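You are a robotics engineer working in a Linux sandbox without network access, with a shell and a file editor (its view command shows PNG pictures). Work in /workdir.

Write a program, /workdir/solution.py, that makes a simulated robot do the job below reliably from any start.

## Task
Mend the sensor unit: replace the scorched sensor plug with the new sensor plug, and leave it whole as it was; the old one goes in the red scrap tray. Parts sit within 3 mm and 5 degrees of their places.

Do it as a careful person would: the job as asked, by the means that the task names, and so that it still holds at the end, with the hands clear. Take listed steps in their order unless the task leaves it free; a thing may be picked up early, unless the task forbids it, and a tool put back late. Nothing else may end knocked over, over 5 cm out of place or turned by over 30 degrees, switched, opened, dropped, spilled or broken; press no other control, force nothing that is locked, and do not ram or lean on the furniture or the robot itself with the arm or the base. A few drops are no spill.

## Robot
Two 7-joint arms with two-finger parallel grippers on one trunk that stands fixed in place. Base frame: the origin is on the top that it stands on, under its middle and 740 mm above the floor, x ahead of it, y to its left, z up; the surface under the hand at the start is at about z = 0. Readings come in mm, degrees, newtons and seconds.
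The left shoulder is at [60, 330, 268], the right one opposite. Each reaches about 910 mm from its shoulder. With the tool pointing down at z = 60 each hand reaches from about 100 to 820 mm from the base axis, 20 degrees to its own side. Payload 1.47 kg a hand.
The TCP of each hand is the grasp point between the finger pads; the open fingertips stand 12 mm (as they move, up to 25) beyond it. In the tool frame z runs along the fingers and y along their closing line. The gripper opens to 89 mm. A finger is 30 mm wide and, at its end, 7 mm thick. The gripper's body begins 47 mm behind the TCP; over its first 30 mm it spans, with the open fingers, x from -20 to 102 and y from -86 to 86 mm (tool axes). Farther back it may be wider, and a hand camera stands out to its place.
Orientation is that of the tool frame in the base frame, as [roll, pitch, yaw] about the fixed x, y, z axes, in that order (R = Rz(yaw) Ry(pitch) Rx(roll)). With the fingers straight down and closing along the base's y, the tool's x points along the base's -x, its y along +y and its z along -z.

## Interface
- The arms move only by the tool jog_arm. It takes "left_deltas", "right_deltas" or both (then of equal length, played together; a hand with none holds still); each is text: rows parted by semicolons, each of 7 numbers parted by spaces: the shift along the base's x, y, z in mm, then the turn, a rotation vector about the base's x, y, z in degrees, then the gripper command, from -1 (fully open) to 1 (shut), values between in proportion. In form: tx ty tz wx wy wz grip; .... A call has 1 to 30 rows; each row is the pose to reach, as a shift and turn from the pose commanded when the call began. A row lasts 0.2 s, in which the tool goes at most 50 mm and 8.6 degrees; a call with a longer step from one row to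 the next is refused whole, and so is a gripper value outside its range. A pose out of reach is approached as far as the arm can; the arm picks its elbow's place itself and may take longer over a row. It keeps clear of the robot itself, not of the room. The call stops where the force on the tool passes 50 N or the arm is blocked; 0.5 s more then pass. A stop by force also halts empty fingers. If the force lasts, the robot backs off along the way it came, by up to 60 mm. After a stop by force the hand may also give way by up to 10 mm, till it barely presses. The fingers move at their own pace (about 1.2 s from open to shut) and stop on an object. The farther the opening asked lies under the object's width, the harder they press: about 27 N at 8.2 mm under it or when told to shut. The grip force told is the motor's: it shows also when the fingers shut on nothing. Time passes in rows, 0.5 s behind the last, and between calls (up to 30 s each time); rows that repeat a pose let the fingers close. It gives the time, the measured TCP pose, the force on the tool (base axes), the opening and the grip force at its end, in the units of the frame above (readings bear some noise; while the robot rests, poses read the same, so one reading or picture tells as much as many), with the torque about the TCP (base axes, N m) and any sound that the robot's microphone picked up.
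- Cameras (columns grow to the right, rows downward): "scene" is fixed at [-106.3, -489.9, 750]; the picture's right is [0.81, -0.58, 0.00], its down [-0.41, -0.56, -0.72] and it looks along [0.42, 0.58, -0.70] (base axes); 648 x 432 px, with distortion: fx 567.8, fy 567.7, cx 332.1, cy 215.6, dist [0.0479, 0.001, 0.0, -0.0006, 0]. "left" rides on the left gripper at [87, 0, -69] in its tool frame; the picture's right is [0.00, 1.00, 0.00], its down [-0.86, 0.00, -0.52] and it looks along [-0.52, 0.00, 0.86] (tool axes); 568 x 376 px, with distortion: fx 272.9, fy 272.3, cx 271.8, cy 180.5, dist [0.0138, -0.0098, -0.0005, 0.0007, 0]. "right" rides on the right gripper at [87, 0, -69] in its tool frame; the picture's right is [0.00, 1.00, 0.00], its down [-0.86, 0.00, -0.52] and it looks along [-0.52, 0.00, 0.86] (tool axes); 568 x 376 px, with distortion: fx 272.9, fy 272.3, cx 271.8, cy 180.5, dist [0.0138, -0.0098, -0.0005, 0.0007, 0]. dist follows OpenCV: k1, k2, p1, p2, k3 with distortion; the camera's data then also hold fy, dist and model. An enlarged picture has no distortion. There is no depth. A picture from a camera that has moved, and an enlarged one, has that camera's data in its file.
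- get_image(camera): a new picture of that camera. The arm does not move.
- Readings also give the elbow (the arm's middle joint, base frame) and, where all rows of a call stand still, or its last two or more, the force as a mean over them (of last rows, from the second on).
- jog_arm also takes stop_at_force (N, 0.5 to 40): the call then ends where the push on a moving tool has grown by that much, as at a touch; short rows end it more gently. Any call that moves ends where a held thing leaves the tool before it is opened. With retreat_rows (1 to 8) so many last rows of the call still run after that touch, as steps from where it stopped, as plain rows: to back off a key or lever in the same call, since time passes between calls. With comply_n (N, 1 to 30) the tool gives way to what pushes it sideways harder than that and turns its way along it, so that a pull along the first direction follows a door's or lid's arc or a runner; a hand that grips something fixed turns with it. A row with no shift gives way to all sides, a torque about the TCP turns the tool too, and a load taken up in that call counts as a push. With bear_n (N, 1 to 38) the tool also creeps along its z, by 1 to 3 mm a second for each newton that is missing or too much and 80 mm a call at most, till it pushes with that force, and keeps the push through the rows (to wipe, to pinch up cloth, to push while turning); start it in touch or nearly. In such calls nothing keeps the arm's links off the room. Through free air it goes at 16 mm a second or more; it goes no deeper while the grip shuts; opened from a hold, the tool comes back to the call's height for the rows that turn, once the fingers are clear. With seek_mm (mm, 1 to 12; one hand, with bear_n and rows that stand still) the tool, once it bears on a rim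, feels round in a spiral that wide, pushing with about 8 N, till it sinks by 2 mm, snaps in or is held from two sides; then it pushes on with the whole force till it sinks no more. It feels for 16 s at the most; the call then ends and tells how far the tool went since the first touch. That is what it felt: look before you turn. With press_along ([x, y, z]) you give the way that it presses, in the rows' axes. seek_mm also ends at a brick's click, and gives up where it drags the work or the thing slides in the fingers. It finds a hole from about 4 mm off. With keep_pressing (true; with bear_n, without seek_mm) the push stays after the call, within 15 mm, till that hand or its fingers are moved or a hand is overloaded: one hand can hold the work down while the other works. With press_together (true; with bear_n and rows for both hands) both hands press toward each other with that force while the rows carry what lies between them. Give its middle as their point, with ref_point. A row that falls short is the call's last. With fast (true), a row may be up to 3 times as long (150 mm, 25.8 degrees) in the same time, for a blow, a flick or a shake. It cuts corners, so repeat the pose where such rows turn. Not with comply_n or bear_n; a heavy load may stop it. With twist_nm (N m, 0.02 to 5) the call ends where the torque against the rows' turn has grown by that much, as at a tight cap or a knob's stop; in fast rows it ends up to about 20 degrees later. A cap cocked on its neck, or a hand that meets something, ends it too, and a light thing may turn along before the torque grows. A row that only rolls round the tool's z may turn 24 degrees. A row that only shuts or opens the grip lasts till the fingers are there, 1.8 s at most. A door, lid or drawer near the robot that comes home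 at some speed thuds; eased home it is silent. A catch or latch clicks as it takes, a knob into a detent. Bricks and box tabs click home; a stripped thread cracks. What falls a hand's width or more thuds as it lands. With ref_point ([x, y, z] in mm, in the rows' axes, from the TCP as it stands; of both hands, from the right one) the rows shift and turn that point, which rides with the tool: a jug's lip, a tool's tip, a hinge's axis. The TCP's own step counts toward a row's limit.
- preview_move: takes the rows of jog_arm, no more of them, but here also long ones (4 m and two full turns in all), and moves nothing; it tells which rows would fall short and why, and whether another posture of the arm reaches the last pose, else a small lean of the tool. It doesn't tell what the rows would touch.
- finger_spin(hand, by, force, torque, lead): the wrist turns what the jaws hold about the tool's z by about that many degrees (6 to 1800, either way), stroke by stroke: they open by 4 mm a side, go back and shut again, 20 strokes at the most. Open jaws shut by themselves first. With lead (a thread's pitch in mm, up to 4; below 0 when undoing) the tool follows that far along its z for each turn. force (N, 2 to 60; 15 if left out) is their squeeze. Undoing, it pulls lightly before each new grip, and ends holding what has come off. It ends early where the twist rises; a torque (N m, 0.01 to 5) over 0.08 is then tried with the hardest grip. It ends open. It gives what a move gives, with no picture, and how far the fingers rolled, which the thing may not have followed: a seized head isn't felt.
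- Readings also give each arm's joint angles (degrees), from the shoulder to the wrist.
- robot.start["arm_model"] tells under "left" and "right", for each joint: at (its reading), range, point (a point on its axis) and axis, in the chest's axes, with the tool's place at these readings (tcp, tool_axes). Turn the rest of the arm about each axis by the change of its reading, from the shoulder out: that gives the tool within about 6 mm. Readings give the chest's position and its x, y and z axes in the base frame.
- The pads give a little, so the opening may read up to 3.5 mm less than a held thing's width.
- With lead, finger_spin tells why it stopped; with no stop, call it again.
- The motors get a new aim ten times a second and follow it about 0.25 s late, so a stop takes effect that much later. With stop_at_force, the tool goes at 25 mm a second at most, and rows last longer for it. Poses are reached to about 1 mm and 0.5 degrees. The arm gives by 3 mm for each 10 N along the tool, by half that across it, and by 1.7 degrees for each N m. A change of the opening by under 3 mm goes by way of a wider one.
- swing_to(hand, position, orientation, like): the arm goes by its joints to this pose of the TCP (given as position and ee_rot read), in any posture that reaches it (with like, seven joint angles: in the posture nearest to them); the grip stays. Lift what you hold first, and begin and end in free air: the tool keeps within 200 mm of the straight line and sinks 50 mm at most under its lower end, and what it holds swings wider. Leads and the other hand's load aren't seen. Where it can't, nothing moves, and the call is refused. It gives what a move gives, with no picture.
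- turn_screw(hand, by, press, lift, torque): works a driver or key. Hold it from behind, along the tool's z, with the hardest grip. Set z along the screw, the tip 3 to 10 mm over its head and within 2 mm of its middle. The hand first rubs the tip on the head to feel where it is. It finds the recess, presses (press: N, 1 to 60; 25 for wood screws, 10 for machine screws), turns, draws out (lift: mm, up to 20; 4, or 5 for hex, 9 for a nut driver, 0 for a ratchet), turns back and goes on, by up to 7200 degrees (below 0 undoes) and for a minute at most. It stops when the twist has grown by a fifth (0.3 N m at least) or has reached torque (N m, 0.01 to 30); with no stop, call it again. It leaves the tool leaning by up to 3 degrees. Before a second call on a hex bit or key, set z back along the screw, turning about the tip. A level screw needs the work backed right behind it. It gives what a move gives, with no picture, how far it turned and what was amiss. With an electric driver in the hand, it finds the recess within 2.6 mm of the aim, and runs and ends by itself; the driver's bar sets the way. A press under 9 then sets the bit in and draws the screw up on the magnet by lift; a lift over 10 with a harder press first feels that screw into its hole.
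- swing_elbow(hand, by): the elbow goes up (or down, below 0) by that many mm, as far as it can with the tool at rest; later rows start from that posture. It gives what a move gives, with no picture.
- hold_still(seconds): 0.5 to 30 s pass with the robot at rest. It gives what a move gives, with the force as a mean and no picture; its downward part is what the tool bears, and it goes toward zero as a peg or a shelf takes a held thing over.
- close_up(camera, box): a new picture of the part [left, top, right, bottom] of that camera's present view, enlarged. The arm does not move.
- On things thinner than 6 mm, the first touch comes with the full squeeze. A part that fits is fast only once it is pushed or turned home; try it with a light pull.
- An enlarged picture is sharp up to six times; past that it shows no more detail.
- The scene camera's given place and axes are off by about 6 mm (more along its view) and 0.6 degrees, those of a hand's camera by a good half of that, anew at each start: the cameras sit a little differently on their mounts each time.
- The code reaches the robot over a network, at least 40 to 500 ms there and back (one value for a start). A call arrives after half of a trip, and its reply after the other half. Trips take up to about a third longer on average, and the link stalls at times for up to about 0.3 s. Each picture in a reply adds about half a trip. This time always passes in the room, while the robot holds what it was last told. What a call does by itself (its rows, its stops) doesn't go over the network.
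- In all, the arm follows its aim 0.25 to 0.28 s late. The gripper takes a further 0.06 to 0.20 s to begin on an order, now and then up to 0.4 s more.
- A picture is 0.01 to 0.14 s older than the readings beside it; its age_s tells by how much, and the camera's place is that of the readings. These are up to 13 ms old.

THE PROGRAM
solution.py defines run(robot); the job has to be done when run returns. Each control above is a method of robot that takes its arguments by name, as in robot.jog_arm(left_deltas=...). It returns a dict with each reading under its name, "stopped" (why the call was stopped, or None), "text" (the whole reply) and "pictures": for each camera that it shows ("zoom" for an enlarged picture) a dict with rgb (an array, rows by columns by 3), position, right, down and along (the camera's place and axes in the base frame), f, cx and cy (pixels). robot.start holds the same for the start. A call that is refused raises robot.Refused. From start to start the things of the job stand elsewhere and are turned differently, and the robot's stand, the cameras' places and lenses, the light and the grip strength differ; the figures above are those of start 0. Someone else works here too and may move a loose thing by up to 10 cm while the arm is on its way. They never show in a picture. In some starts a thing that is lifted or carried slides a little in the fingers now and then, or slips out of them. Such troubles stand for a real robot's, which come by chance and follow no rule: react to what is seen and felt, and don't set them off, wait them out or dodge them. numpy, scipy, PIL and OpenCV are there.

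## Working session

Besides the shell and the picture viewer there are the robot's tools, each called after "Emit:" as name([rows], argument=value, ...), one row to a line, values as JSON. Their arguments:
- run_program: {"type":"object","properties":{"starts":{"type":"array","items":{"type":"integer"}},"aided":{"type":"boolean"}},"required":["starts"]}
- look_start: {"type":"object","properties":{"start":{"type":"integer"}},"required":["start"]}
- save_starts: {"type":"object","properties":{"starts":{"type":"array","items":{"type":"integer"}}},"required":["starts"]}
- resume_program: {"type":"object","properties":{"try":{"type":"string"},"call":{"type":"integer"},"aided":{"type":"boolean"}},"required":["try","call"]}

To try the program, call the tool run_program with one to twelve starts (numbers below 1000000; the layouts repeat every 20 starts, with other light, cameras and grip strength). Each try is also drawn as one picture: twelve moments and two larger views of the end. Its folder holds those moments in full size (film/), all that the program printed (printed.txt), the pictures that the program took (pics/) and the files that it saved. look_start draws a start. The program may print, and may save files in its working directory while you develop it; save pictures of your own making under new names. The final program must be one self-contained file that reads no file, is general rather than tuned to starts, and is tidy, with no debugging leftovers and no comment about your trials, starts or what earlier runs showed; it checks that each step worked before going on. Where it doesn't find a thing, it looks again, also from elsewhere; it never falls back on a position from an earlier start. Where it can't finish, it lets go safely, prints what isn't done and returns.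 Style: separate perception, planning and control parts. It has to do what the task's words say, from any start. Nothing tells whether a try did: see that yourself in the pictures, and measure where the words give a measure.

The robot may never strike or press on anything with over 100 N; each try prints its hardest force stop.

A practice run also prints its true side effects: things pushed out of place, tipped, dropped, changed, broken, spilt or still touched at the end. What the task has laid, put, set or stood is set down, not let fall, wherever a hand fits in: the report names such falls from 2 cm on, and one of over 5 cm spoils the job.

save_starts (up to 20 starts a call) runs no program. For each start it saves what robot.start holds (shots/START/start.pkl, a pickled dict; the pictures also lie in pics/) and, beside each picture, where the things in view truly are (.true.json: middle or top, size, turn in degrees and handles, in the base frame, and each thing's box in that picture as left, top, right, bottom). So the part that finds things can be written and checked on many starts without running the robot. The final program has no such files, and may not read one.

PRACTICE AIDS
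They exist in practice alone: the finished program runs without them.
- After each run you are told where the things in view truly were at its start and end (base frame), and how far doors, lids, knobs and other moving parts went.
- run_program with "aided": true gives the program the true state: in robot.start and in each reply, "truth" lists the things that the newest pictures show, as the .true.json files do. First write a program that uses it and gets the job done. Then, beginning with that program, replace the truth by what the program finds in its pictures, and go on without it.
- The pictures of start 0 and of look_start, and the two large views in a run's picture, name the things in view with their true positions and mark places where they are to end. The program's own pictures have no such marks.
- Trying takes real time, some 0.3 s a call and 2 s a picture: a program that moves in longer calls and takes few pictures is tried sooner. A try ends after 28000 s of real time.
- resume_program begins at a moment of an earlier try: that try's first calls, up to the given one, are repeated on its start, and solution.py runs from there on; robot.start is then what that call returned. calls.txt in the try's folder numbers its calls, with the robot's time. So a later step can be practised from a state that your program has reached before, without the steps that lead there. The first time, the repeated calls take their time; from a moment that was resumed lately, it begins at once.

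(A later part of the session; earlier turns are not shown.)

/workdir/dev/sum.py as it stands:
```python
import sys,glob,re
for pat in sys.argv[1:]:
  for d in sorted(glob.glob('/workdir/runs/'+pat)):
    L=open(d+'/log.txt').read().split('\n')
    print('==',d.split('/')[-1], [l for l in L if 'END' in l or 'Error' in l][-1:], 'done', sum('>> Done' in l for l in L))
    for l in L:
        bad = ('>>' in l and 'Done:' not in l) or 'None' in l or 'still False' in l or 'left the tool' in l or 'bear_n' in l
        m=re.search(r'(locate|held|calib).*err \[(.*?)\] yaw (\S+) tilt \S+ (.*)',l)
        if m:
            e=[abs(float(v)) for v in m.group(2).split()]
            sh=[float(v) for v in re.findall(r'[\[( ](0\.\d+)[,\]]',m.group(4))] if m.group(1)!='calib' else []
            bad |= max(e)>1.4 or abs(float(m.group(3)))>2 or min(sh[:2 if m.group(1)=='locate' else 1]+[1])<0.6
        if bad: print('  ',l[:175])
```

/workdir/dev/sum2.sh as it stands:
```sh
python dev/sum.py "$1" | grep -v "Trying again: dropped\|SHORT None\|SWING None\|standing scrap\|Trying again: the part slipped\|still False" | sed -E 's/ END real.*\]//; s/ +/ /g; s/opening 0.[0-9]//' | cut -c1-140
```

Emit:
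run_program(starts=[40,43,47,49,52,53,55,59], aided=true)

```text
start 40: the program ran to its end; ended at 791 s after 499 calls; force stops 0; side effects: none; picture: runs/030_start40/film.png
truly, at the start (base frame, mm): new sensor plug middle [350.0, 173.0, 19.0], turned -55.0 degrees; unit cover middle [205.0, -40.0, 58.0], turned -90.0 degrees; sensor unit leaflet middle [450.0, -81.0, 133.0], turned -96.0 degrees; red scrap tray middle [215.0, -240.0, 15.0], turned -90.0 degrees; board rest middle [225.0, -460.0, 6.0], turned -90.0 degrees
truly, at the end (base frame, mm): unit cover middle [205.0, -40.0, 58.0], turned -90.0 degrees; scorched sensor plug middle [214.0, -241.0, 23.0], turned -136.0 degrees; red scrap tray top [215.0, -240.0, 3.0], turned -90.0 degrees; red scrap tray middle [215.0, -240.0, 15.0], turned -90.0 degrees; sensor unit leaflet middle [450.0, -81.0, 133.0], turned -96.0 degrees; sensor board middle [267.0, -497.0, 17.0], turned -87.0 degrees; sensor board middle [183.0, -497.0, 17.0], turned -93.0 degrees; board carrier middle [200.0, -720.0, 31.0], turned -90.0 degrees; clamp bar middle [320.0, -720.0, 17.0], turned -90.0 degrees; bar rest middle [320.0, -720.0, 6.0], turned -90.0 degrees; board rest middle [225.0, -460.0, 6.0], turned -90.0 degrees; carrier leaflet middle [504.0, -720.0, 133.0], turned -90.0 degrees; sensor board middle [267.0, -423.0, 17.0], turned -91.0 degrees; sensor board middle [183.0, -423.0, 17.0], turned -88.0 degrees

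start 43: the program ran to its end; ended at 707 s after 416 calls; force stops 0; side effects: none; picture: runs/030_start43/film.png
truly, at the start (base frame, mm): new sensor plug middle [214.0, 171.0, 19.0], turned -73.0 degrees; unit cover middle [205.0, -40.0, 58.0], turned -90.0 degrees; red scrap tray top [215.0, -240.0, 3.0], turned -90.0 degrees; sensor unit leaflet middle [436.0, -56.0, 133.0], turned -91.0 degrees; red scrap tray middle [215.0, -240.0, 15.0], turned -90.0 degrees; sensor board middle [267.0, -423.0, 17.0], turned -91.0 degrees
truly, at the end (base frame, mm): unit cover middle [205.0, -40.0, 58.0], turned -90.0 degrees; scorched sensor plug middle [209.0, -251.0, 11.0], turned 145.0 degrees; red scrap tray top [215.0, -240.0, 3.0], turned -90.0 degrees; sensor unit leaflet middle [436.0, -56.0, 133.0], turned -91.0 degrees; red scrap tray middle [215.0, -240.0, 15.0], turned -90.0 degrees; sensor board middle [267.0, -497.0, 17.0], turned -87.0 degrees; sensor board middle [183.0, -497.0, 17.0], turned -93.0 degrees; board carrier middle [200.0, -720.0, 31.0], turned -90.0 degrees; clamp bar middle [320.0, -720.0, 17.0], turned -90.0 degrees; bar rest middle [320.0, -720.0, 6.0], turned -90.0 degrees; board rest middle [225.0, -460.0, 6.0], turned -90.0 degrees; carrier leaflet middle [504.0, -720.0, 133.0], turned -90.0 degrees; sensor board middle [267.0, -423.0, 17.0], turned -91.0 degrees; sensor board middle [183.0, -423.0, 17.0], turned -88.0 degrees

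start 47: the program ran to its end; ended at 573 s after 341 calls; force stops 0; side effects: none; picture: runs/030_start47/film.png
truly, at the start (base frame, mm): new sensor plug middle [251.0, 166.0, 19.0], turned -115.0 degrees; unit cover middle [205.0, 10.0, 58.0], turned -90.0 degrees; red scrap tray top [215.0, -190.0, 3.0], turned -90.0 degrees; sensor unit leaflet middle [437.0, 144.0, 133.0], turned -76.0 degrees; red scrap tray middle [215.0, -190.0, 15.0], turned -90.0 degrees; sensor board middle [267.0, -373.0, 17.0], turned -91.0 degrees; sensor board middle [267.0, -447.0, 17.0], turned -87.0 degrees; sensor board middle [183.0, -373.0, 17.0], turned -88.0 degrees; board rest middle [225.0, -410.0, 6.0], turned -90.0 degrees; sensor board middle [183.0, -447.0, 17.0], turned -93.0 degrees
truly, at the end (base frame, mm): unit cover middle [205.0, 10.0, 58.0], turned -90.0 degrees; scorched sensor plug middle [212.0, -189.0, 23.0], turned -86.0 degrees; red scrap tray top [215.0, -190.0, 3.0], turned -90.0 degrees; red scrap tray middle [215.0, -190.0, 15.0], turned -90.0 degrees; sensor unit leaflet middle [437.0, 144.0, 133.0], turned -76.0 degrees; board carrier middle [200.0, -670.0, 31.0], turned -90.0 degrees; clamp bar middle [320.0, -670.0, 17.0], turned -90.0 degrees; bar rest middle [320.0, -670.0, 6.0], turned -90.0 degrees; carrier leaflet middle [504.0, -670.0, 133.0], turned -90.0 degrees; sensor board middle [267.0, -447.0, 17.0], turned -87.0 degrees; sensor board middle [183.0, -447.0, 17.0], turned -93.0 degrees; sensor board middle [183.0, -373.0, 17.0], turned -88.0 degrees; sensor board middle [267.0, -373.0, 17.0], turned -91.0 degrees; board rest middle [225.0, -410.0, 6.0], turned -90.0 degrees

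start 49: the program ran to its end; ended at 752 s after 431 calls; force stops 0; side effects: none; picture: runs/030_start49/film.png
truly, at the start (base frame, mm): new sensor plug middle [101.0, 17.0, 19.0], turned -43.0 degrees; unit cover middle [255.0, 10.0, 58.0], turned -90.0 degrees; red scrap tray top [372.0, 11.0, 3.0], turned 21.0 degrees; sensor unit leaflet middle [563.0, 73.0, 133.0], turned -92.0 degrees; red scrap tray middle [372.0, 11.0, 15.0], turned 21.0 degrees; sensor board middle [317.0, -373.0, 17.0], turned -91.0 degrees; board rest middle [275.0, -410.0, 6.0], turned -90.0 degrees; sensor board middle [317.0, -447.0, 17.0], turned -87.0 degrees
truly, at the end (base frame, mm): new sensor plug middle [254.0, 10.0, 59.0], turned -90.0 degrees; unit cover middle [255.0, 10.0, 58.0], turned -90.0 degrees; scorched sensor plug middle [395.0, 27.0, 11.0], turned -119.0 degrees; red scrap tray top [372.0, 11.0, 3.0], turned 21.0 degrees; red scrap tray middle [372.0, 11.0, 15.0], turned 21.0 degrees; sensor unit leaflet middle [563.0, 73.0, 133.0], turned -92.0 degrees; board carrier middle [250.0, -670.0, 31.0], turned -90.0 degrees; clamp bar middle [370.0, -670.0, 17.0], turned -90.0 degrees; sensor board middle [233.0, -447.0, 17.0], turned -93.0 degrees; bar rest middle [370.0, -670.0, 6.0], turned -90.0 degrees; sensor board middle [317.0, -447.0, 17.0], turned -87.0 degrees; board rest middle [275.0, -410.0, 6.0], turned -90.0 degrees; carrier leaflet middle [554.0, -670.0, 133.0], turned -90.0 degrees; sensor board middle [233.0, -373.0, 17.0], turned -88.0 degrees; sensor board middle [317.0, -373.0, 17.0], turned -91.0 degrees

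start 52: the program ran to its end; ended at 393 s after 315 calls; force stops 0; side effects: none; picture: runs/030_start52/film.png
truly, at the start (base frame, mm): new sensor plug middle [178.0, 5.0, 19.0], turned 79.0 degrees; unit cover middle [305.0, 10.0, 58.0], turned -90.0 degrees; red scrap tray top [315.0, -190.0, 3.0], turned -90.0 degrees; sensor unit leaflet middle [519.0, 90.0, 133.0], turned -83.0 degrees; red scrap tray middle [315.0, -190.0, 15.0], turned -90.0 degrees; sensor board middle [367.0, -373.0, 17.0], turned -91.0 degrees; sensor board middle [283.0, -373.0, 17.0], turned -88.0 degrees; board rest middle [325.0, -410.0, 6.0], turned -90.0 degrees; sensor board middle [367.0, -447.0, 17.0], turned -87.0 degrees; sensor board middle [283.0, -447.0, 17.0], turned -93.0 degrees
truly, at the end (base frame, mm): new sensor plug middle [199.0, -37.0, 19.0], turned -149.0 degrees; unit cover middle [260.0, 181.0, 26.0], turned -75.0 degrees; scorched sensor plug middle [313.0, -200.0, 16.0], turned -105.0 degrees; red scrap tray top [315.0, -190.0, 3.0], turned -90.0 degrees; red scrap tray middle [315.0, -190.0, 15.0], turned -90.0 degrees; sensor unit leaflet middle [519.0, 90.0, 133.0], turned -83.0 degrees; board carrier middle [300.0, -670.0, 31.0], turned -90.0 degrees; sensor board middle [283.0, -447.0, 17.0], turned -93.0 degrees; sensor board middle [283.0, -373.0, 17.0], turned -88.0 degrees; clamp bar middle [420.0, -670.0, 17.0], turned -90.0 degrees; sensor board middle [367.0, -447.0, 17.0], turned -87.0 degrees; bar rest middle [420.0, -670.0, 6.0], turned -90.0 degrees; board rest middle [325.0, -410.0, 6.0], turned -90.0 degrees; sensor board middle [367.0, -373.0, 17.0], turned -91.0 degrees

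start 53: the program ran to its end; ended at 916 s after 439 calls; force stops 0; side effects: none; picture: runs/030_start53/film.png
truly, at the start (base frame, mm): new sensor plug middle [104.0, 83.0, 19.0], turned 147.0 degrees; unit cover middle [205.0, 10.0, 58.0], turned -90.0 degrees; red scrap tray top [215.0, -190.0, 3.0], turned -90.0 degrees; sensor unit leaflet middle [440.0, 88.0, 133.0], turned -90.0 degrees; red scrap tray middle [215.0, -190.0, 15.0], turned -90.0 degrees; sensor board middle [267.0, -373.0, 17.0], turned -91.0 degrees; sensor board middle [267.0, -447.0, 17.0], turned -87.0 degrees; sensor board middle [183.0, -373.0, 17.0], turned -88.0 degrees; board rest middle [225.0, -410.0, 6.0], turned -90.0 degrees; sensor board middle [183.0, -447.0, 17.0], turned -93.0 degrees
truly, at the end (base frame, mm): unit cover middle [205.0, 10.0, 58.0], turned -89.0 degrees; scorched sensor plug middle [226.0, -193.0, 11.0], turned -96.0 degrees; red scrap tray top [215.0, -190.0, 3.0], turned -90.0 degrees; red scrap tray middle [215.0, -190.0, 15.0], turned -90.0 degrees; sensor unit leaflet middle [440.0, 88.0, 133.0], turned -90.0 degrees; board carrier middle [200.0, -670.0, 31.0], turned -90.0 degrees; clamp bar middle [320.0, -670.0, 17.0], turned -90.0 degrees; bar rest middle [320.0, -670.0, 6.0], turned -90.0 degrees; carrier leaflet middle [504.0, -670.0, 133.0], turned -90.0 degrees; sensor board middle [267.0, -447.0, 17.0], turned -87.0 degrees; sensor board middle [183.0, -447.0, 17.0], turned -93.0 degrees; sensor board middle [183.0, -373.0, 17.0], turned -88.0 degrees; sensor board middle [267.0, -373.0, 17.0], turned -91.0 degrees; board rest middle [225.0, -410.0, 6.0], turned -90.0 degrees

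start 55: the program ran to its end; ended at 732 s after 424 calls; force stops 0; side effects: none; picture: runs/030_start55/film.png
truly, at the start (base frame, mm): new sensor plug middle [276.0, 188.0, 19.0], turned -142.0 degrees; unit cover middle [305.0, 10.0, 58.0], turned -90.0 degrees; red scrap tray top [315.0, -190.0, 3.0], turned -90.0 degrees; sensor unit leaflet middle [538.0, -73.0, 133.0], turned -82.0 degrees; red scrap tray middle [315.0, -190.0, 15.0], turned -90.0 degrees; sensor board middle [367.0, -373.0, 17.0], turned -91.0 degrees; sensor board middle [283.0, -373.0, 17.0], turned -88.0 degrees; board rest middle [325.0, -410.0, 6.0], turned -90.0 degrees; sensor board middle [367.0, -447.0, 17.0], turned -87.0 degrees; sensor board middle [283.0, -447.0, 17.0], turned -93.0 degrees
truly, at the end (base frame, mm): new sensor plug middle [304.0, 10.0, 59.0], turned -90.0 degrees; unit cover middle [305.0, 10.0, 58.0], turned -90.0 degrees; scorched sensor plug middle [312.0, -199.0, 9.0], turned -9.0 degrees; red scrap tray top [315.0, -190.0, 3.0], turned -90.0 degrees; sensor unit leaflet middle [538.0, -73.0, 133.0], turned -82.0 degrees; red scrap tray middle [315.0, -190.0, 15.0], turned -90.0 degrees; board carrier middle [300.0, -670.0, 31.0], turned -90.0 degrees; sensor board middle [283.0, -447.0, 17.0], turned -93.0 degrees; clamp bar middle [420.0, -670.0, 17.0], turned -90.0 degrees; sensor board middle [367.0, -447.0, 17.0], turned -87.0 degrees; bar rest middle [420.0, -670.0, 6.0], turned -90.0 degrees; board rest middle [325.0, -410.0, 6.0], turned -90.0 degrees; sensor board middle [283.0, -373.0, 17.0], turned -88.0 degrees; sensor board middle [367.0, -373.0, 17.0], turned -91.0 degrees

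start 59: the program ran to its end; ended at 764 s after 410 calls; force stops 0; side effects: none; picture: runs/030_start59/film.png
truly, at the start (base frame, mm): new sensor plug middle [293.0, 200.0, 19.0], turned 152.0 degrees; unit cover middle [305.0, -40.0, 58.0], turned -90.0 degrees; red scrap tray top [315.0, -240.0, 3.0], turned -90.0 degrees; sensor unit leaflet middle [569.0, -103.0, 133.0], turned -88.0 degrees; red scrap tray middle [315.0, -240.0, 15.0], turned -90.0 degrees; sensor board middle [367.0, -423.0, 17.0], turned -91.0 degrees; sensor board middle [283.0, -423.0, 17.0], turned -88.0 degrees; board rest middle [325.0, -460.0, 6.0], turned -90.0 degrees; sensor board middle [367.0, -497.0, 17.0], turned -87.0 degrees; sensor board middle [283.0, -497.0, 17.0], turned -93.0 degrees
truly, at the end (base frame, mm): new sensor plug middle [304.0, -40.0, 59.0], turned -90.0 degrees; unit cover middle [305.0, -40.0, 58.0], turned -90.0 degrees; scorched sensor plug middle [303.0, -244.0, 9.0], turned -61.0 degrees; red scrap tray top [315.0, -240.0, 3.0], turned -90.0 degrees; red scrap tray middle [315.0, -240.0, 15.0], turned -90.0 degrees; sensor unit leaflet middle [569.0, -103.0, 133.0], turned -88.0 degrees; sensor board middle [283.0, -497.0, 17.0], turned -93.0 degrees; board carrier middle [300.0, -720.0, 31.0], turned -90.0 degrees; sensor board middle [367.0, -497.0, 17.0], turned -87.0 degrees; sensor board middle [283.0, -423.0, 17.0], turned -88.0 degrees; board rest middle [325.0, -460.0, 6.0], turned -90.0 degrees; sensor board middle [367.0, -423.0, 17.0], turned -91.0 degrees; clamp bar middle [420.0, -720.0, 17.0], turned -90.0 degrees; bar rest middle [420.0, -720.0, 6.0], turned -90.0 degrees
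```

```bash
cd /workdir && sh dev/sum2.sh '030_*' | grep -v "locate.*m1\.[2-9]"
```

```text
== 030_start40 [' 791.3 #498 done 4
 231.5 #129 DROP None 23.7 [271. 57. 94.] rel unit [66. 97.] 
 271.3 #153 DROP None 24.1 [223. -14. 93.] rel unit [18. 26.] 
 327.6 #187 DROP None 24.1 [333. 194. 99.] rel unit [128. 234.] 
 376.6 #212 DROP None 24.2 [340. 194. 131.] rel unit [135. 235.] 
 490.5 #280 >> Trying again: there is no way to bring the new sensor plug to its seat.
 547.2 #325 >> Trying again: there is no way to bring the new sensor plug to its seat.
 612.5 #373 jog_arm {} [247.2, 43.4, 94.0] w 0.1 F [0.8, 0.5, -0.2] ['stopped in row 16 (left hand): the held thing left the tool; the comma
== 030_start43 [' 707.3 #416 done 4
 144.2 #86 jog_arm {} [207.5, -127.8, 100.5] w 0.0 F [-0.1, -0.3, 0.2] ['stopped in row 16 (left hand): the held thing left the tool; the co
 195.8 #124 DROP None 12.1 [ 240. -156. 85.] rel unit [ 35. -116.] 
 242.3 #153 >> Trying again: the scorched sensor plug is no longer where it was.
 296.1 #191 HIGH None 232 [ 211. -238. 98.] [ 214. -139. 232.] hd -35 -> -8
 306.9 #195 DROP None 24.1 [ 214. -139. 231.] rel unit [ 9. -99.] 
 442.1 #273 DROP None 24.2 [206. 7. 92.] rel unit [ 2. 47.] 
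== 030_start47 [' 573.4 #341 done 4
 95.4 #58 DROP None 60.1 [260. -58. 146.] rel unit [ 55. -68.] 
 283.7 #183 DROP None 24.1 [229. 92. 94.] rel unit [24. 82.] 
 336.6 #208 DROP None 23.9 [238. 121. 70.] rel unit [ 33. 111.] 
 373.3 #232 DROP None 23.7 [224. 76. 93.] rel unit [19. 65.] 
== 030_start49 [' 752.2 #431 done 4
 150.3 #91 DROP None 23.9 [332. 11. 100.] rel unit [77. 1.] 
 244.9 #134 DROP None 24.2 [141. -76. 159.] rel unit [-114. -86.] 
 263.9 #153 locate new sens [ 156.7 -109.3 4.8] hd 174.0 lean 100.0 | err [-0.3 -0.3 -0.2] yaw 0 tilt 100 [0.51, 0.54] m1.05 None 13
 366.7 #203 DROP None 24.3 [227. -30. 93.] rel unit [-28. -40.] 
 480.1 #271 DROP None 23.8 [222. -52. 92.] rel unit [-33. -62.] 
 673.4 #381 >> Trying again: the cover is no longer where it was.
== 030_start52 [' 392.6 #315 done 2
 138.5 #91 DROP None 23.8 [307. -22. 99.] rel unit [ 2. -32.] 
 189.9 #129 DROP None 23.7 [329. -90. 80.] rel unit [ 24. -100.] 
 297.4 #191 DROP None 24.2 [285. 9. 94.] rel unit [-20. -1.] 
 357.1 #312 >> Stopped: the new sensor plug is nowhere to be seen. Not done: fit the new plug; put the cover back.
== 030_start53 [' 915.8 #439 done 4
 158.9 #89 DROP None 24.0 [ 214. -117. 100.] rel unit [ 9. -127.] 
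 235.5 #111 shut ROUGH None 14.5 [ 219.2 -111.1 30.8] hd 90 tilt 0
 354.2 #165 DROP None 24.3 [181. 27. 93.] rel unit [-24. 17.] 
 455.4 #225 HIGH None 256 [ 366. -200. 50.] [310. 379. 224.] hd 175 -> 62
 486.6 #226 jog_arm {} [365.6, -200.2, 246.6] w 0.2 F [-0.4, 0.5, 0.5] ['heard: thud', 'stopped in row 27 (left hand): the held thing left t
 690.2 #328 DROP None 60.0 [228. 78. 143.] rel unit [23. 68.] 
== 030_start55 [' 731.8 #424 done 4
 140.4 #90 DROP None 23.9 [306. -29. 99.] rel unit [ 1. -39.] 
 191.2 #124 jog_arm {} [322.7, -173.8, 108.8] w 0.0 F [-0.9, -1.2, 0.4] ['stopped in row 12 (left hand): the held thing left the tool; the c
 255.7 #163 DROP None 14.1 [ 313. -113. 103.] rel unit [ 8. -123.] 
 293.6 #188 locate scorched [ 307.2 -110.7 4.6] hd 160.5 lean 99.5 | err [ 0.2 -0.7 -0.4] yaw -0 tilt 100 [0.93, 0.36] m0.00 None 16
 318.1 #201 locate scorched [ 307.3 -110.6 4.6] hd 160.7 lean 100.0 | err [ 0.3 -0.6 -0.4] yaw -0 tilt 100 [0.93, 0.39] m0.00 None 17
 451.4 #258 jog_arm {} [295.5, 66.5, 92.9] w 0.0 F [-0.3, -0.2, 1.3] ['stopped in row 11 (left hand): the held thing left the tool; the comm
 501.1 #294 jog_arm {'bear_n': 15.0, 'seek_mm': 3.0} [303.5, 10.0, 70.6] w 23.7 F [-0.3, -1.0, 1.3] ['the left tool went since the first tou
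 555.8 #326 DROP None 60.2 [261. -21. 144.] rel unit [-44. -31.] 
 644.1 #378 jog_arm {} [174.8, -179.5, 103.6] w 0.0 F [0.5, 0.7, -1.2] ['stopped in row 20 (left hand): the held thing left the tool; the co
== 030_start59 [' 764.3 #410 done 4
 101.9 #57 DROP None 59.7 [268. -68. 146.] rel unit [-37. -29.] 
 181.8 #110 DROP None 23.8 [ 309. -148. 100.] rel unit [ 4. -109.] 
 202.0 #129 locate scorched [ 272.8 -151.1 5.4] hd 10.6 lean 100.0 | err [-0.2 -0.1 0.4] yaw 1 tilt 100 [0.66, 0.42] m1.15 None 8
 326.9 #185 locate scorched [ 303.5 -244.4 8.4] hd 28.7 lean 100.0 | err [ 0.5 -0.4 -0.6] yaw -0 tilt 100 [0.87, 0.86] m1.19 None 15
 387.5 #213 locate scorched [ 314.4 -238.2 -6.8] hd -153.9 lean 171.4 | err [ 11.4 5.8 -15.8] yaw 177 tilt 100 [0.42, 0.66] m0.00 None 17
 444.5 #236 DROP None 23.9 [301. 31. 93.] rel unit [-4. 71.] 
 500.0 #272 DROP None 23.9 [252. 2. 93.] rel unit [-54. 42.] 
```

```bash
cd /workdir && ls && tail -n 150 runs/030_start52/log.txt | cut -c1-220
```

```text
build.sh
dev
pics
runs
shots
solution.py
src
start0
tmp
  23.4 #19 leaflet [422.  78.   7.] 5.2s 1
  23.4 #19 standing cover [304.2   6.2  58. ] hd 0.4 lean 0.0 | err [-0.8 -3.8  0. ] yaw 0 tilt 0 [0.92, 0.93, 0.99] False
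  23.4 #19 standing scrap tr [ 315.3 -191.2   15. ] hd -180.0 lean 0.0 | err [ 0.3 -1.2  0. ] yaw -180 tilt 0 [0.66, 0.97, 0.83] False
  23.4 #19 standing new sens [178.4   0.8  19. ] hd 164.1 lean 0.0 | err [ 0.4 -4.2  0. ] yaw -5 tilt 0 [0.83, -0.52, 0.36] False
  56.4 #36 calib [304.9  10.   58. ] hd 0.1 lean 0.0 | err [-0.1 -0.   0. ] yaw 0 tilt 0 [ 0.7 -1.8 -2.6] 4 2.1s 2
  64.9 #44 locate cover [304.8   9.9  58.3] hd 0.2 lean 0.0 | err [-0.2 -0.1  0.3] yaw 0 tilt 0 [0.99, 0.98] m1.79  3
  73.4 #49 still True 0.98 4
  78.2 #51 shut 60 59.9 [305.2  10.1  79.2] hd 0 tilt 0
  80.0 #52    jog_arm {'stop_at_force': 25.0} [305.3, 10.0, 90.5] w 59.9 F [-0.4, 0.2, 0.1] ['heard: pop']
  91.9 #58    jog_arm {'stop_at_force': 3.5} [260.8, 180.7, 47.2] w 59.9 F [0.1, -0.3, 0.2] ['stopped in row 15 (left hand): the force on the tool changed by as much as was asked; the ']
 102.2 #69 locate cover [260.2 180.7  26. ] hd 15.4 lean 0.0 | err [ 0.2 -0.3 -0. ] yaw 0 tilt 0 [0.98, 0.96] m1.82  5
 102.2 #69 >> Done: take the cover off.
 115.4 #78 locate scorched [304.   10.   58.9] hd -0.1 lean 0.0 | err [ 0.   0.  -0.1] yaw -0 tilt 0 [0.96, 0.95] m1.54  6
 124.2 #83 still True 0.97 7
 129.9 #85    jog_arm {} [305.0, 10.6, 71.6] w 23.8 F [0.0, 0.2, -0.4] ['heard: pop']
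 129.9 #85 shut 24 23.8 [305.   10.6  71.6] hd -0 tilt 0
 138.5 #91 DROP None 23.8 [307. -22.  99.] rel unit [  2. -32.] opening 0.1
 138.5 #91 >> Trying again: dropped.
 155.8 #110 locate scorched [ 323.2 -102.4    7.6] hd -103.7 lean 100.2 | err [-0.8  0.6  0.6] yaw 0 tilt 100 [0.94, 0.92] m1.73  8
 155.8 #111 standing scrap tr [ 314.5 -188.8   15. ] hd 178.8 lean 0.0 | err [-0.5  1.2  0. ] yaw 179 tilt 0 [0.79] 9
 163.1 #115 standing scrap tr [ 313.9 -189.2   15. ] hd 0.3 lean 0.0 | err [-1.1  0.8  0. ] yaw 0 tilt 0 [0.96] 10
 177.6 #121 still True 0.91 11
 182.0 #123 shut 24.2 23.7 [327.9 -89.8  30.7] hd -104 tilt 12
 189.9 #129 DROP None 23.7 [329. -90.  80.] rel unit [  24. -100.] opening 0.2
 189.9 #129 >> Trying again: dropped.
 200.5 #140 locate scorched [ 337.6 -107.    12.1] hd -44.6 lean 90.3 | err [-0.4  0.   0.1] yaw -17 tilt 90 [0.85, 0.86] m1.57  12
 200.5 #141 standing scrap tr [ 316.3 -187.4   15. ] hd -179.8 lean 0.0 | err [1.3 2.6 0. ] yaw -180 tilt 0 [0.83] 13
 219.8 #146 still True 0.86 14
 223.9 #148 shut 14.0 14.1 [339.3 -94.9  39. ] hd 166 tilt 1
 229.6 #153 standing scrap tr [ 316.2 -187.8   15. ] hd -180.0 lean 0.0 | err [1.2 2.2 0. ] yaw -180 tilt 0 [0.84] 15
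 236.9 #155    jog_arm {'stop_at_force': 3.5} [315.5, -187.7, 43.2] w 14.1 F [0.3, 0.6, -0.4] ['stopped in row 15 (left hand): the force on the tool changed by as much as was asked; the ']
 247.8 #167 locate scorched [ 312.9 -199.6   15.9] hd -63.0 lean 90.0 | err [-0.1  0.4 -0.1] yaw -48 tilt 90 [0.68, 0.7] m1.36  16
 247.8 #168 standing scrap tr [ 315.9 -188.2   15. ] hd -179.4 lean 0.0 | err [0.9 1.8 0. ] yaw -179 tilt 0 [0.89] 17
 247.8 #168 >> Done: put the scorched plug in the scrap tray.
 267.2 #177 locate new sens [178.3   4.9  19.1] hd 169.2 lean 0.0 | err [ 0.3 -0.1  0.1] yaw 0 tilt 0 [0.95, 0.98] m1.85  18
 274.4 #182 still True 0.98 19
 280.1 #184 shut 24 24.2 [177.7   4.5  31.8] hd 169 tilt 0
 297.4 #191 DROP None 24.2 [285.   9.  94.] rel unit [-20.  -1.] opening 0.1
 297.4 #191 >> Trying again: dropped.
 319.6 #214 locate new sens [220.7 -32.7   7. ] hd -56.0 lean 90.0 | err [-0.3  0.3  0. ] yaw -0 tilt 90 [0.95, 0.96] m1.76  20
 333.9 #219 still True 0.98 21
 338.0 #221 shut 24.2 23.9 [221.  -32.9  28.4] hd 124 tilt 10
 353.4 #227    jog_arm {'stop_at_force': 3.5} [191.6, -24.9, 26.1] w 23.9 F [0.7, 0.2, 1.8] ['stopped in row 16 (left hand): the force on the tool changed by as much as was asked; the ']
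 357.1 #231    preview: left hand would fall short: row 1, 2 (row 1: the arm would meet the robot's body; short by 316.0 mm and 0.0 de
 357.1 #232    preview: left hand would fall short: row 1, 2, 3 (row 1: the arm would meet the robot's body; short by 316.0 mm and 0.0
 357.1 #233    preview: left hand would fall short: row 1, 2 (row 1: the arm would meet the robot's body; short by 316.0 mm and 0.0 de
 357.1 #234    preview: left hand would fall short: row 1, 2, 3 (row 1: the arm would meet the robot's body; short by 316.0 mm and 0.0
 357.1 #235    preview: left hand would fall short: row 1, 2 (row 1: the arm would meet the robot's body; short by 316.0 mm and 0.0 de
 357.1 #236    preview: left hand would fall short: row 1, 2, 3 (row 1: the arm would meet the robot's body; short by 316.0 mm and 0.0
 357.1 #237    preview: left hand would fall short: row 1, 2, 3 (row 1: the arm would meet the robot's body; short by 188.0 mm and 0.0
 357.1 #238    preview: left hand would fall short: row 1, 2, 3, 4 (row 1: the arm would meet the robot's body; short by 188.0 mm and 
 357.1 #239    preview: left hand would fall short: row 1, 2, 3 (row 1: the arm would meet the robot's body; short by 188.0 mm and 0.0
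 357.1 #240    preview: left hand would fall short: row 1, 2, 3, 4 (row 1: the arm would meet the robot's body; short by 188.0 mm and 
 357.1 #241    preview: left hand would fall short: row 1, 2, 3 (row 1: the arm would meet the robot's body; short by 188.0 mm and 0.0
 357.1 #242    preview: left hand would fall short: row 1, 2, 3, 4 (row 1: the arm would meet the robot's body; short by 188.0 mm and 
 357.1 #243    preview: left hand would fall short: row 1, 2, 3 (row 1: the arm would meet the robot's body; short by 188.0 mm and 0.0
 357.1 #244    preview: left hand would fall short: row 1, 2, 3, 4 (row 1: the arm would meet the robot's body; short by 188.0 mm and 
 357.1 #245    preview: left hand would fall short: row 1, 2, 3, 4, 5, 6 (row 1: the arm would meet the robot's body; short by 188.0 m
 357.1 #246    preview: left hand would fall short: row 1, 2, 3, 4, 5, 6 (row 1: the arm would meet the robot's body; short by 188.0 m
 357.1 #247    preview: left hand would fall short: row 1, 2, 3 (row 1: the arm would meet the robot's body; short by 188.0 mm and 0.0
 357.1 #248    preview: left hand would fall short: row 1, 2, 3, 4, 5, 6 (row 1: the arm would meet the robot's body; short by 188.0 m
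 357.1 #249    preview: left hand would fall short: row 1, 2, 3, 4 (row 1: the arm would meet the robot's body; short by 188.0 mm and 
 357.1 #250    preview: left hand would fall short: row 1, 2, 3, 4, 5, 6 (row 1: the arm would meet the robot's body; short by 188.0 m
 357.1 #251    preview: left hand would fall short: row 1, 2, 3, 4, 5, 6 (row 1: the arm would meet the robot's body; short by 188.0 m
 357.1 #252    preview: left hand would fall short: row 1, 2, 3, 4, 5, 6 (row 1: the arm would meet the robot's body; short by 188.0 m
 357.1 #253    preview: left hand would fall short: row 1, 2, 3, 4 (row 1: the arm would meet the robot's body; short by 188.0 mm and 
 357.1 #254    preview: left hand would fall short: row 1, 2, 3, 4, 5, 6 (row 1: the arm would meet the robot's body; short by 188.0 m
 357.1 #255    preview: left hand would fall short: row 1, 2, 3, 4 (row 1: the arm would meet the robot's body; short by 188.0 mm and 
 357.1 #256    preview: left hand would fall short: row 1, 2, 3, 4, 5, 6 (row 1: the arm would meet the robot's body; short by 188.0 m
 357.1 #257    preview: left hand would fall short: row 1, 2, 3, 4, 5 (row 1: the arm would meet the robot's body; short by 188.0 mm a
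 357.1 #258    preview: left hand would fall short: row 1, 2, 3, 4, 5, 6, 7, 8 (row 1: the arm would meet the robot's body; short by 1
 357.1 #259    preview: left hand would fall short: row 1, 2, 3, 4, 5 (row 1: the arm would meet the robot's body; short by 188.0 mm a
 357.1 #260    preview: left hand would fall short: row 1, 2, 3, 4, 5, 6, 7, 8 (row 1: the arm would meet the robot's body; short by 1
 357.1 #261    preview: left hand would fall short: row 1, 2, 3 (row 1: the arm would meet the robot's body; short by 156.0 mm and 0.0
 357.1 #262    preview: left hand would fall short: row 1, 2, 3, 4 (row 1: the arm would meet the robot's body; short by 156.0 mm and 
 357.1 #263    preview: left hand would fall short: row 1, 2, 3 (row 1: the arm would meet the robot's body; short by 156.0 mm and 0.0
 357.1 #264    preview: left hand would fall short: row 1, 2, 3, 4 (row 1: the arm would meet the robot's body; short by 156.0 mm and 
 357.1 #265    preview: left hand would fall short: row 1, 2, 3 (row 1: the arm would meet the robot's body; short by 156.0 mm and 0.0
 357.1 #266    preview: left hand would fall short: row 1, 2, 3, 4 (row 1: the arm would meet the robot's body; short by 156.0 mm and 
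 357.1 #267    preview: left hand would fall short: row 1, 2, 3 (row 1: the arm would meet the robot's body; short by 156.0 mm and 0.0
 357.1 #268    preview: left hand would fall short: row 1, 2, 3, 4 (row 1: the arm would meet the robot's body; short by 156.0 mm and 
 357.1 #269    preview: left hand would fall short: row 1, 2, 3, 4, 5, 6 (row 1: the arm would meet the robot's body; short by 156.0 m
 357.1 #270    preview: left hand would fall short: row 1, 2, 3, 4, 5, 6 (row 1: the arm would meet the robot's body; short by 156.0 m
 357.1 #271    preview: left hand would fall short: row 1, 2, 3, 4 (row 1: the arm would meet the robot's body; short by 156.0 mm and 
 357.1 #272    preview: left hand would fall short: row 1, 2, 3, 4, 5, 6 (row 1: the arm would meet the robot's body; short by 156.0 m
 357.1 #273    preview: left hand would fall short: row 1, 2, 3, 4 (row 1: the arm would meet the robot's body; short by 156.0 mm and 
 357.1 #274    preview: left hand would fall short: row 1, 2, 3, 4, 5, 6 (row 1: the arm would meet the robot's body; short by 156.0 m
 357.1 #275    preview: left hand would fall short: row 1, 2, 3, 4, 5, 6 (row 1: the arm would meet the robot's body; short by 156.0 m
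 357.1 #276    preview: left hand would fall short: row 1, 2, 3, 4, 5, 6 (row 1: the arm would meet the robot's body; short by 156.0 m
 357.1 #277    preview: left hand would fall short: row 1, 2, 3, 4 (row 1: the arm would meet the robot's body; short by 156.0 mm and 
 357.1 #278    preview: left hand would fall short: row 1, 2, 3, 4, 5, 6 (row 1: the arm would meet the robot's body; short by 156.0 m
 357.1 #279    preview: left hand would fall short: row 1, 2, 3, 4 (row 1: the arm would meet the robot's body; short by 156.0 mm and 
 357.1 #280    preview: left hand would fall short: row 1, 2, 3, 4, 5, 6 (row 1: the arm would meet the robot's body; short by 156.0 m
 357.1 #281    preview: left hand would fall short: row 1, 2, 3, 4, 5 (row 1: the arm would meet the robot's body; short by 156.0 mm a
 357.1 #282    preview: left hand would fall short: row 1, 2, 3, 4, 5, 6, 7, 8 (row 1: the arm would meet the robot's body; short by 1
 357.1 #283    preview: left hand would fall short: row 1, 2, 3, 4, 5 (row 1: the arm would meet the robot's body; short by 156.0 mm a
 357.1 #284    preview: left hand would fall short: row 1, 2, 3, 4, 5, 6, 7, 8 (row 1: the arm would meet the robot's body; short by 1
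 357.1 #285    preview: left hand would fall short: row 1, 2, 3, 4 (row 1: the arm would meet the robot's body; short by 136.0 mm and 
 357.1 #286    preview: left hand would fall short: row 1, 2, 3, 4, 5, 6, 7 (row 1: the arm would meet the robot's body; short by 136.
 357.1 #287    preview: left hand would fall short: row 1, 2, 3, 4 (row 1: the arm would meet the robot's body; short by 136.0 mm and 
 357.1 #288    preview: left hand would fall short: row 1, 2, 3, 4, 5, 6, 7 (row 1: the arm would meet the robot's body; short by 136.
 357.1 #289    preview: left hand would fall short: row 1, 2 (row 1: the arm would meet the robot's body; short by 136.0 mm and 0.0 de
 357.1 #290    preview: left hand would fall short: row 1, 2, 3 (row 1: the arm would meet the robot's body; short by 136.0 mm and 0.0
 357.1 #291    preview: left hand would fall short: row 1, 2 (row 1: the arm would meet the robot's body; short by 136.0 mm and 0.0 de
 357.1 #292    preview: left hand would fall short: row 1, 2, 3 (row 1: the arm would meet the robot's body; short by 136.0 mm and 0.0
 357.1 #293    preview: left hand would fall short: row 1, 2, 3 (row 1: the arm would meet the robot's body; short by 136.0 mm and 0.0
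 357.1 #294    preview: left hand would fall short: row 1, 2, 3, 4, 5 (row 1: the arm would meet the robot's body; short by 136.0 mm a
 357.1 #295    preview: left hand would fall short: row 1, 2, 3, 4 (row 1: the arm would meet the robot's body; short by 136.0 mm and 
 357.1 #296    preview: left hand would fall short: row 1, 2, 3, 4, 5, 6, 7 (row 1: the arm would meet the robot's body; short by 136.
 357.1 #297    preview: left hand would fall short: row 1, 2, 3, 4 (row 1: the arm would meet the robot's body; short by 267.0 mm and 
 357.1 #298    preview: left hand would fall short: row 1, 2, 3, 4, 5, 6, 7 (row 1: the arm would meet the robot's body; short by 267.
 357.1 #299    preview: left hand would fall short: row 1, 2, 3, 4 (row 1: the arm would meet the robot's body; short by 267.0 mm and 
 357.1 #300    preview: left hand would fall short: row 1, 2, 3, 4, 5, 6, 7 (row 1: the arm would meet the robot's body; short by 267.
 357.1 #301    preview: left hand would fall short: row 1, 2, 3, 4 (row 1: the arm would meet the robot's body; short by 267.0 mm and 
 357.1 #302    preview: left hand would fall short: row 1, 2, 3, 4, 5, 6, 7 (row 1: the arm would meet the robot's body; short by 267.
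 357.1 #303    preview: left hand would fall short: row 1, 2, 3, 4 (row 1: the arm would meet the robot's body; short by 213.0 mm and 
 357.1 #304    preview: left hand would fall short: row 1, 2, 3, 4, 5, 6, 7 (row 1: the arm would meet the robot's body; short by 213.
 357.1 #305    preview: left hand would fall short: row 1, 2, 3, 4 (row 1: the arm would meet the robot's body; short by 267.0 mm and 
 357.1 #306    preview: left hand would fall short: row 1, 2, 3, 4, 5, 6, 7 (row 1: the arm would meet the robot's body; short by 267.
 357.1 #307    preview: left hand would fall short: row 1, 2, 3, 4 (row 1: the arm would meet the robot's body; short by 244.0 mm and 
 357.1 #308    preview: left hand would fall short: row 1, 2, 3, 4, 5, 6, 7 (row 1: the arm would meet the robot's body; short by 244.
 357.1 #309    preview: left hand would fall short: row 1, 2 (row 1: the arm would meet the robot's body; short by 244.0 mm and 0.0 de
 357.1 #310    preview: left hand would fall short: row 1, 2, 3 (row 1: the arm would meet the robot's body; short by 244.0 mm and 0.0
 357.1 #311    preview: left hand would fall short: row 1, 2, 4 (row 1: the arm would meet the robot's body; short by 267.0 mm and 0.0
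 357.1 #312    preview: left hand would fall short: row 1, 2, 3, 4, 5, 6, 7 (row 1: the arm would meet the robot's body; short by 267.
 357.1 #312 >> Stopped: the new sensor plug is nowhere to be seen. Not done: fit the new plug; put the cover back.
 392.6 #315 END real 658s previews 123 j3 -32.7 17.3 j7 -161.7 134.7
```

```bash
cd /workdir && cat src/50_control.py
```

```text
# ======================================================================================
# Control
# ======================================================================================

class Setback(Exception):
    """A step went wrong in a way that another look and another try may mend."""


class Slip(Setback):
    """The held part has left the fingers."""


class Shortfall(Setback):
    """The arm has ended a move short of its aim."""


class Arm:
    """One arm: moves it through poses, and keeps track of its readings and of the pose it was told."""

    ROWS_PER_CALL = 27
    POSE_NOISE = 0.5        # variance (mm2) of where the arm ends a move

    def __init__(self, robot, side):
        self.robot, self.side = robot, side
        self.held_width = None
        self.latched = False        # whether the last thing heard of a catch was that it took
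        self._read(robot.start)
        self.aim, self._doubt = self.pose, self.POSE_NOISE
        self.grip = self._command_for(self.opening)
        self._usual_joints = self.joints

    @property
    def wrist(self):
        return self.joints[6]

    @property
    def tangled(self):
        """Whether the upper arm or the forearm has rolled far over, or the wrist is bent the other way."""
        return abs(self.joints[2]) > 75.0 or abs(self.joints[4]) > 75.0 or self.joints[5] < 15.0

    @staticmethod
    def _command_for(opening):
        return float(np.clip(1.0 - 2.0 * opening / FULL_OPENING, -1.0, 1.0))

    def call(self, control, **arguments):
        """Use one of the robot's controls; a refusal is a setback."""
        try:
            return getattr(self.robot, control)(**arguments)
        except self.robot.Refused as refusal:
            raise Setback(f"{control} was refused: {refusal}") from refusal

    def _read(self, reply):
        self.pose = shift(*reply[self.side + "_position"])
        self.pose[:3, :3] = Rotation.from_euler("xyz", reply[self.side + "_ee_rot"], degrees=True).as_matrix()
        self.opening = reply[self.side + "_grip_width"]
        self.joints = list(reply[self.side + "_joint angles"])
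        self.stopped = reply.get("stopped")
        self.strained = "out of reach" in reply.get("text", "")
        self._hear(reply)

    def _hear(self, reply):
        for line in reply.get("text", "").splitlines():
            if line.startswith("heard") and ("snap" in line or "pop" in line):
                self.latched = line.rfind("snap") > line.rfind("pop")

    def _rows(self, poses):
        rows, last = [], np.zeros(3)
        for pose in poses:
            rotation = rotation_between(self.aim, pose)
            other_way = rotation * (1.0 - 360.0 / max(np.linalg.norm(rotation), 1e-9))
            last = min((rotation, other_way), key=lambda vector: np.linalg.norm(vector - last))
            rows.append(" ".join(f"{value:.3f}" for value in (*(pose - self.aim)[:3, 3], *last, self.grip)))
        return {self.side + "_deltas": "; ".join(rows)}

    def _jog(self, poses, **options):
        start = self.aim
        self._read(self.call("jog_arm", **self._rows(poses), **options))
        self.aim = poses[-1]
        if self.stopped and "row's line" in self.stopped:
            line = (poses[-1] - start)[:3, 3]
            share = (self.pose - start)[:3, 3] @ line / max(line @ line, 1e-9)
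            self.aim = between(start, poses[-1], float(np.clip(share, 0.0, 1.0)))
        elif self.stopped or self.strained or "bear_n" in options:
            self._take_pose_as_aim()
        self._check_load()

    def _take_pose_as_aim(self):
        self.aim, self._doubt = self.pose, self.POSE_NOISE

    def _check_load(self):
        if self.held_width is not None and (abs(self.opening - self.held_width) > 4.0
                                            or "left the tool" in (self.stopped or "")):
            self.held_width = None
            raise Slip("the part slipped in the fingers")

    def reaches(self, poses):
        """Whether the arm can go through the poses from where it is."""
        try:
            reply = self.robot.preview_move(**self._rows(subdivide([self.aim, *poses], 2000.0, 90.0)))
        except self.robot.Refused:
            return False
        return "every row is in reach" in reply["text"]

    def follow(self, poses):
        """Go through the poses in free air, and come to rest at the last."""
        length, angle = (20.0, 6.0) if self.held_width else (32.0, 8.0)
        steps = subdivide([self.aim, *poses], length, angle)
        for first in range(0, len(steps), self.ROWS_PER_CALL):
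            rows = steps[first:first + self.ROWS_PER_CALL]
            self._jog(rows + [rows[-1]] * 2)
            if self.stopped:
                raise Setback(f"the arm was stopped: {self.stopped}")
            if distance_between(self.pose, rows[-1]) > 6.0 or angle_between(self.pose, rows[-1]) > 3.0:
                self.settle()
                self._take_pose_as_aim()
                raise Shortfall("the arm fell short of its aim")
        self.settle()
        gain = self._doubt / (self._doubt + self.POSE_NOISE)
        self.aim = between(self.aim, self.pose, gain)
        self._doubt *= 1.0 - gain

    def settle(self):
        """Wait till the arm is at rest."""
        for _ in range(6):
            before = self.pose
            self._read(self.call("hold_still", seconds=0.5))
            self._check_load()
            if distance_between(before, self.pose) < 0.3:
                return

    def swing_to(self, goal):
        """Go to the goal by the joints, into the usual posture, if the robot finds a way."""
        angles = Rotation.from_matrix(goal[:3, :3]).as_euler("xyz", degrees=True)
        with contextlib.suppress(self.robot.Refused):
            self._read(self.robot.swing_to(hand=self.side, position=goal[:3, 3].tolist(),
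                                           orientation=angles.tolist(), like=self._usual_joints))
            self.settle()
            self._take_pose_as_aim()

    def feel(self, goal, force, step):
        """Go straight toward the goal, step mm a row, till the push grows by force. True if it did."""
        steps = subdivide([self.aim, goal], step, 2.0)
        for first in range(0, len(steps), self.ROWS_PER_CALL):
            self._jog(steps[first:first + self.ROWS_PER_CALL], stop_at_force=force)
            if self.stopped:
                return True
        return False

    def press_down(self, force, seek):
        """Bear down with that force, feeling round within seek mm for the way in."""
        self._jog([self.aim] * 3, bear_n=force, seek_mm=seek, press_along=[0, 0, -1])

    def open(self, opening):
        self.held_width = None
        if abs(self._command_for(opening) - self.grip) > 0.01:
            self.grip = self._command_for(opening)
            self._jog([self.aim] * 2)

    def shut(self, is_hold):
        """Shut the fingers. True if the opening at which they stop is one that is_hold accepts."""
        self.grip = 1.0
        self._jog([self.aim] * 2)
        self.held_width = self.opening if is_hold(self.opening) else None
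        return self.held_width is not None


class Eye:
    """The camera on an arm."""

    def __init__(self, arm):
        self.arm = arm
        self.camera = Camera(arm.robot.start["pictures"][arm.side], arm.pose)
        self._whole = self._view(arm.robot.start, arm.side)

    def _view(self, reply, name):
        return View(reply["pictures"][name], self.camera, self.arm.pose, self.arm.opening)

    def wide(self):
        return self._view(self.arm.call("get_image", camera=self.arm.side), self.arm.side)

    def close(self, point, radius):
        """An enlarged view that takes in radius mm above and below the point."""
        size = self._whole.size
        local = apply(invert(self.arm.pose @ self.camera.mount), point)
        half = size * min(radius * self._whole.focal[1] / max(local[2], 1.0) / size[1], 0.5)
        pixel = np.clip(self._whole.project(local, np.eye(4)), half, size - half)
        box = [int(value) for value in (*(pixel - half), *(pixel + half))]
        return self._view(self.arm.call("close_up", camera=self.arm.side, box=box), "zoom")
```

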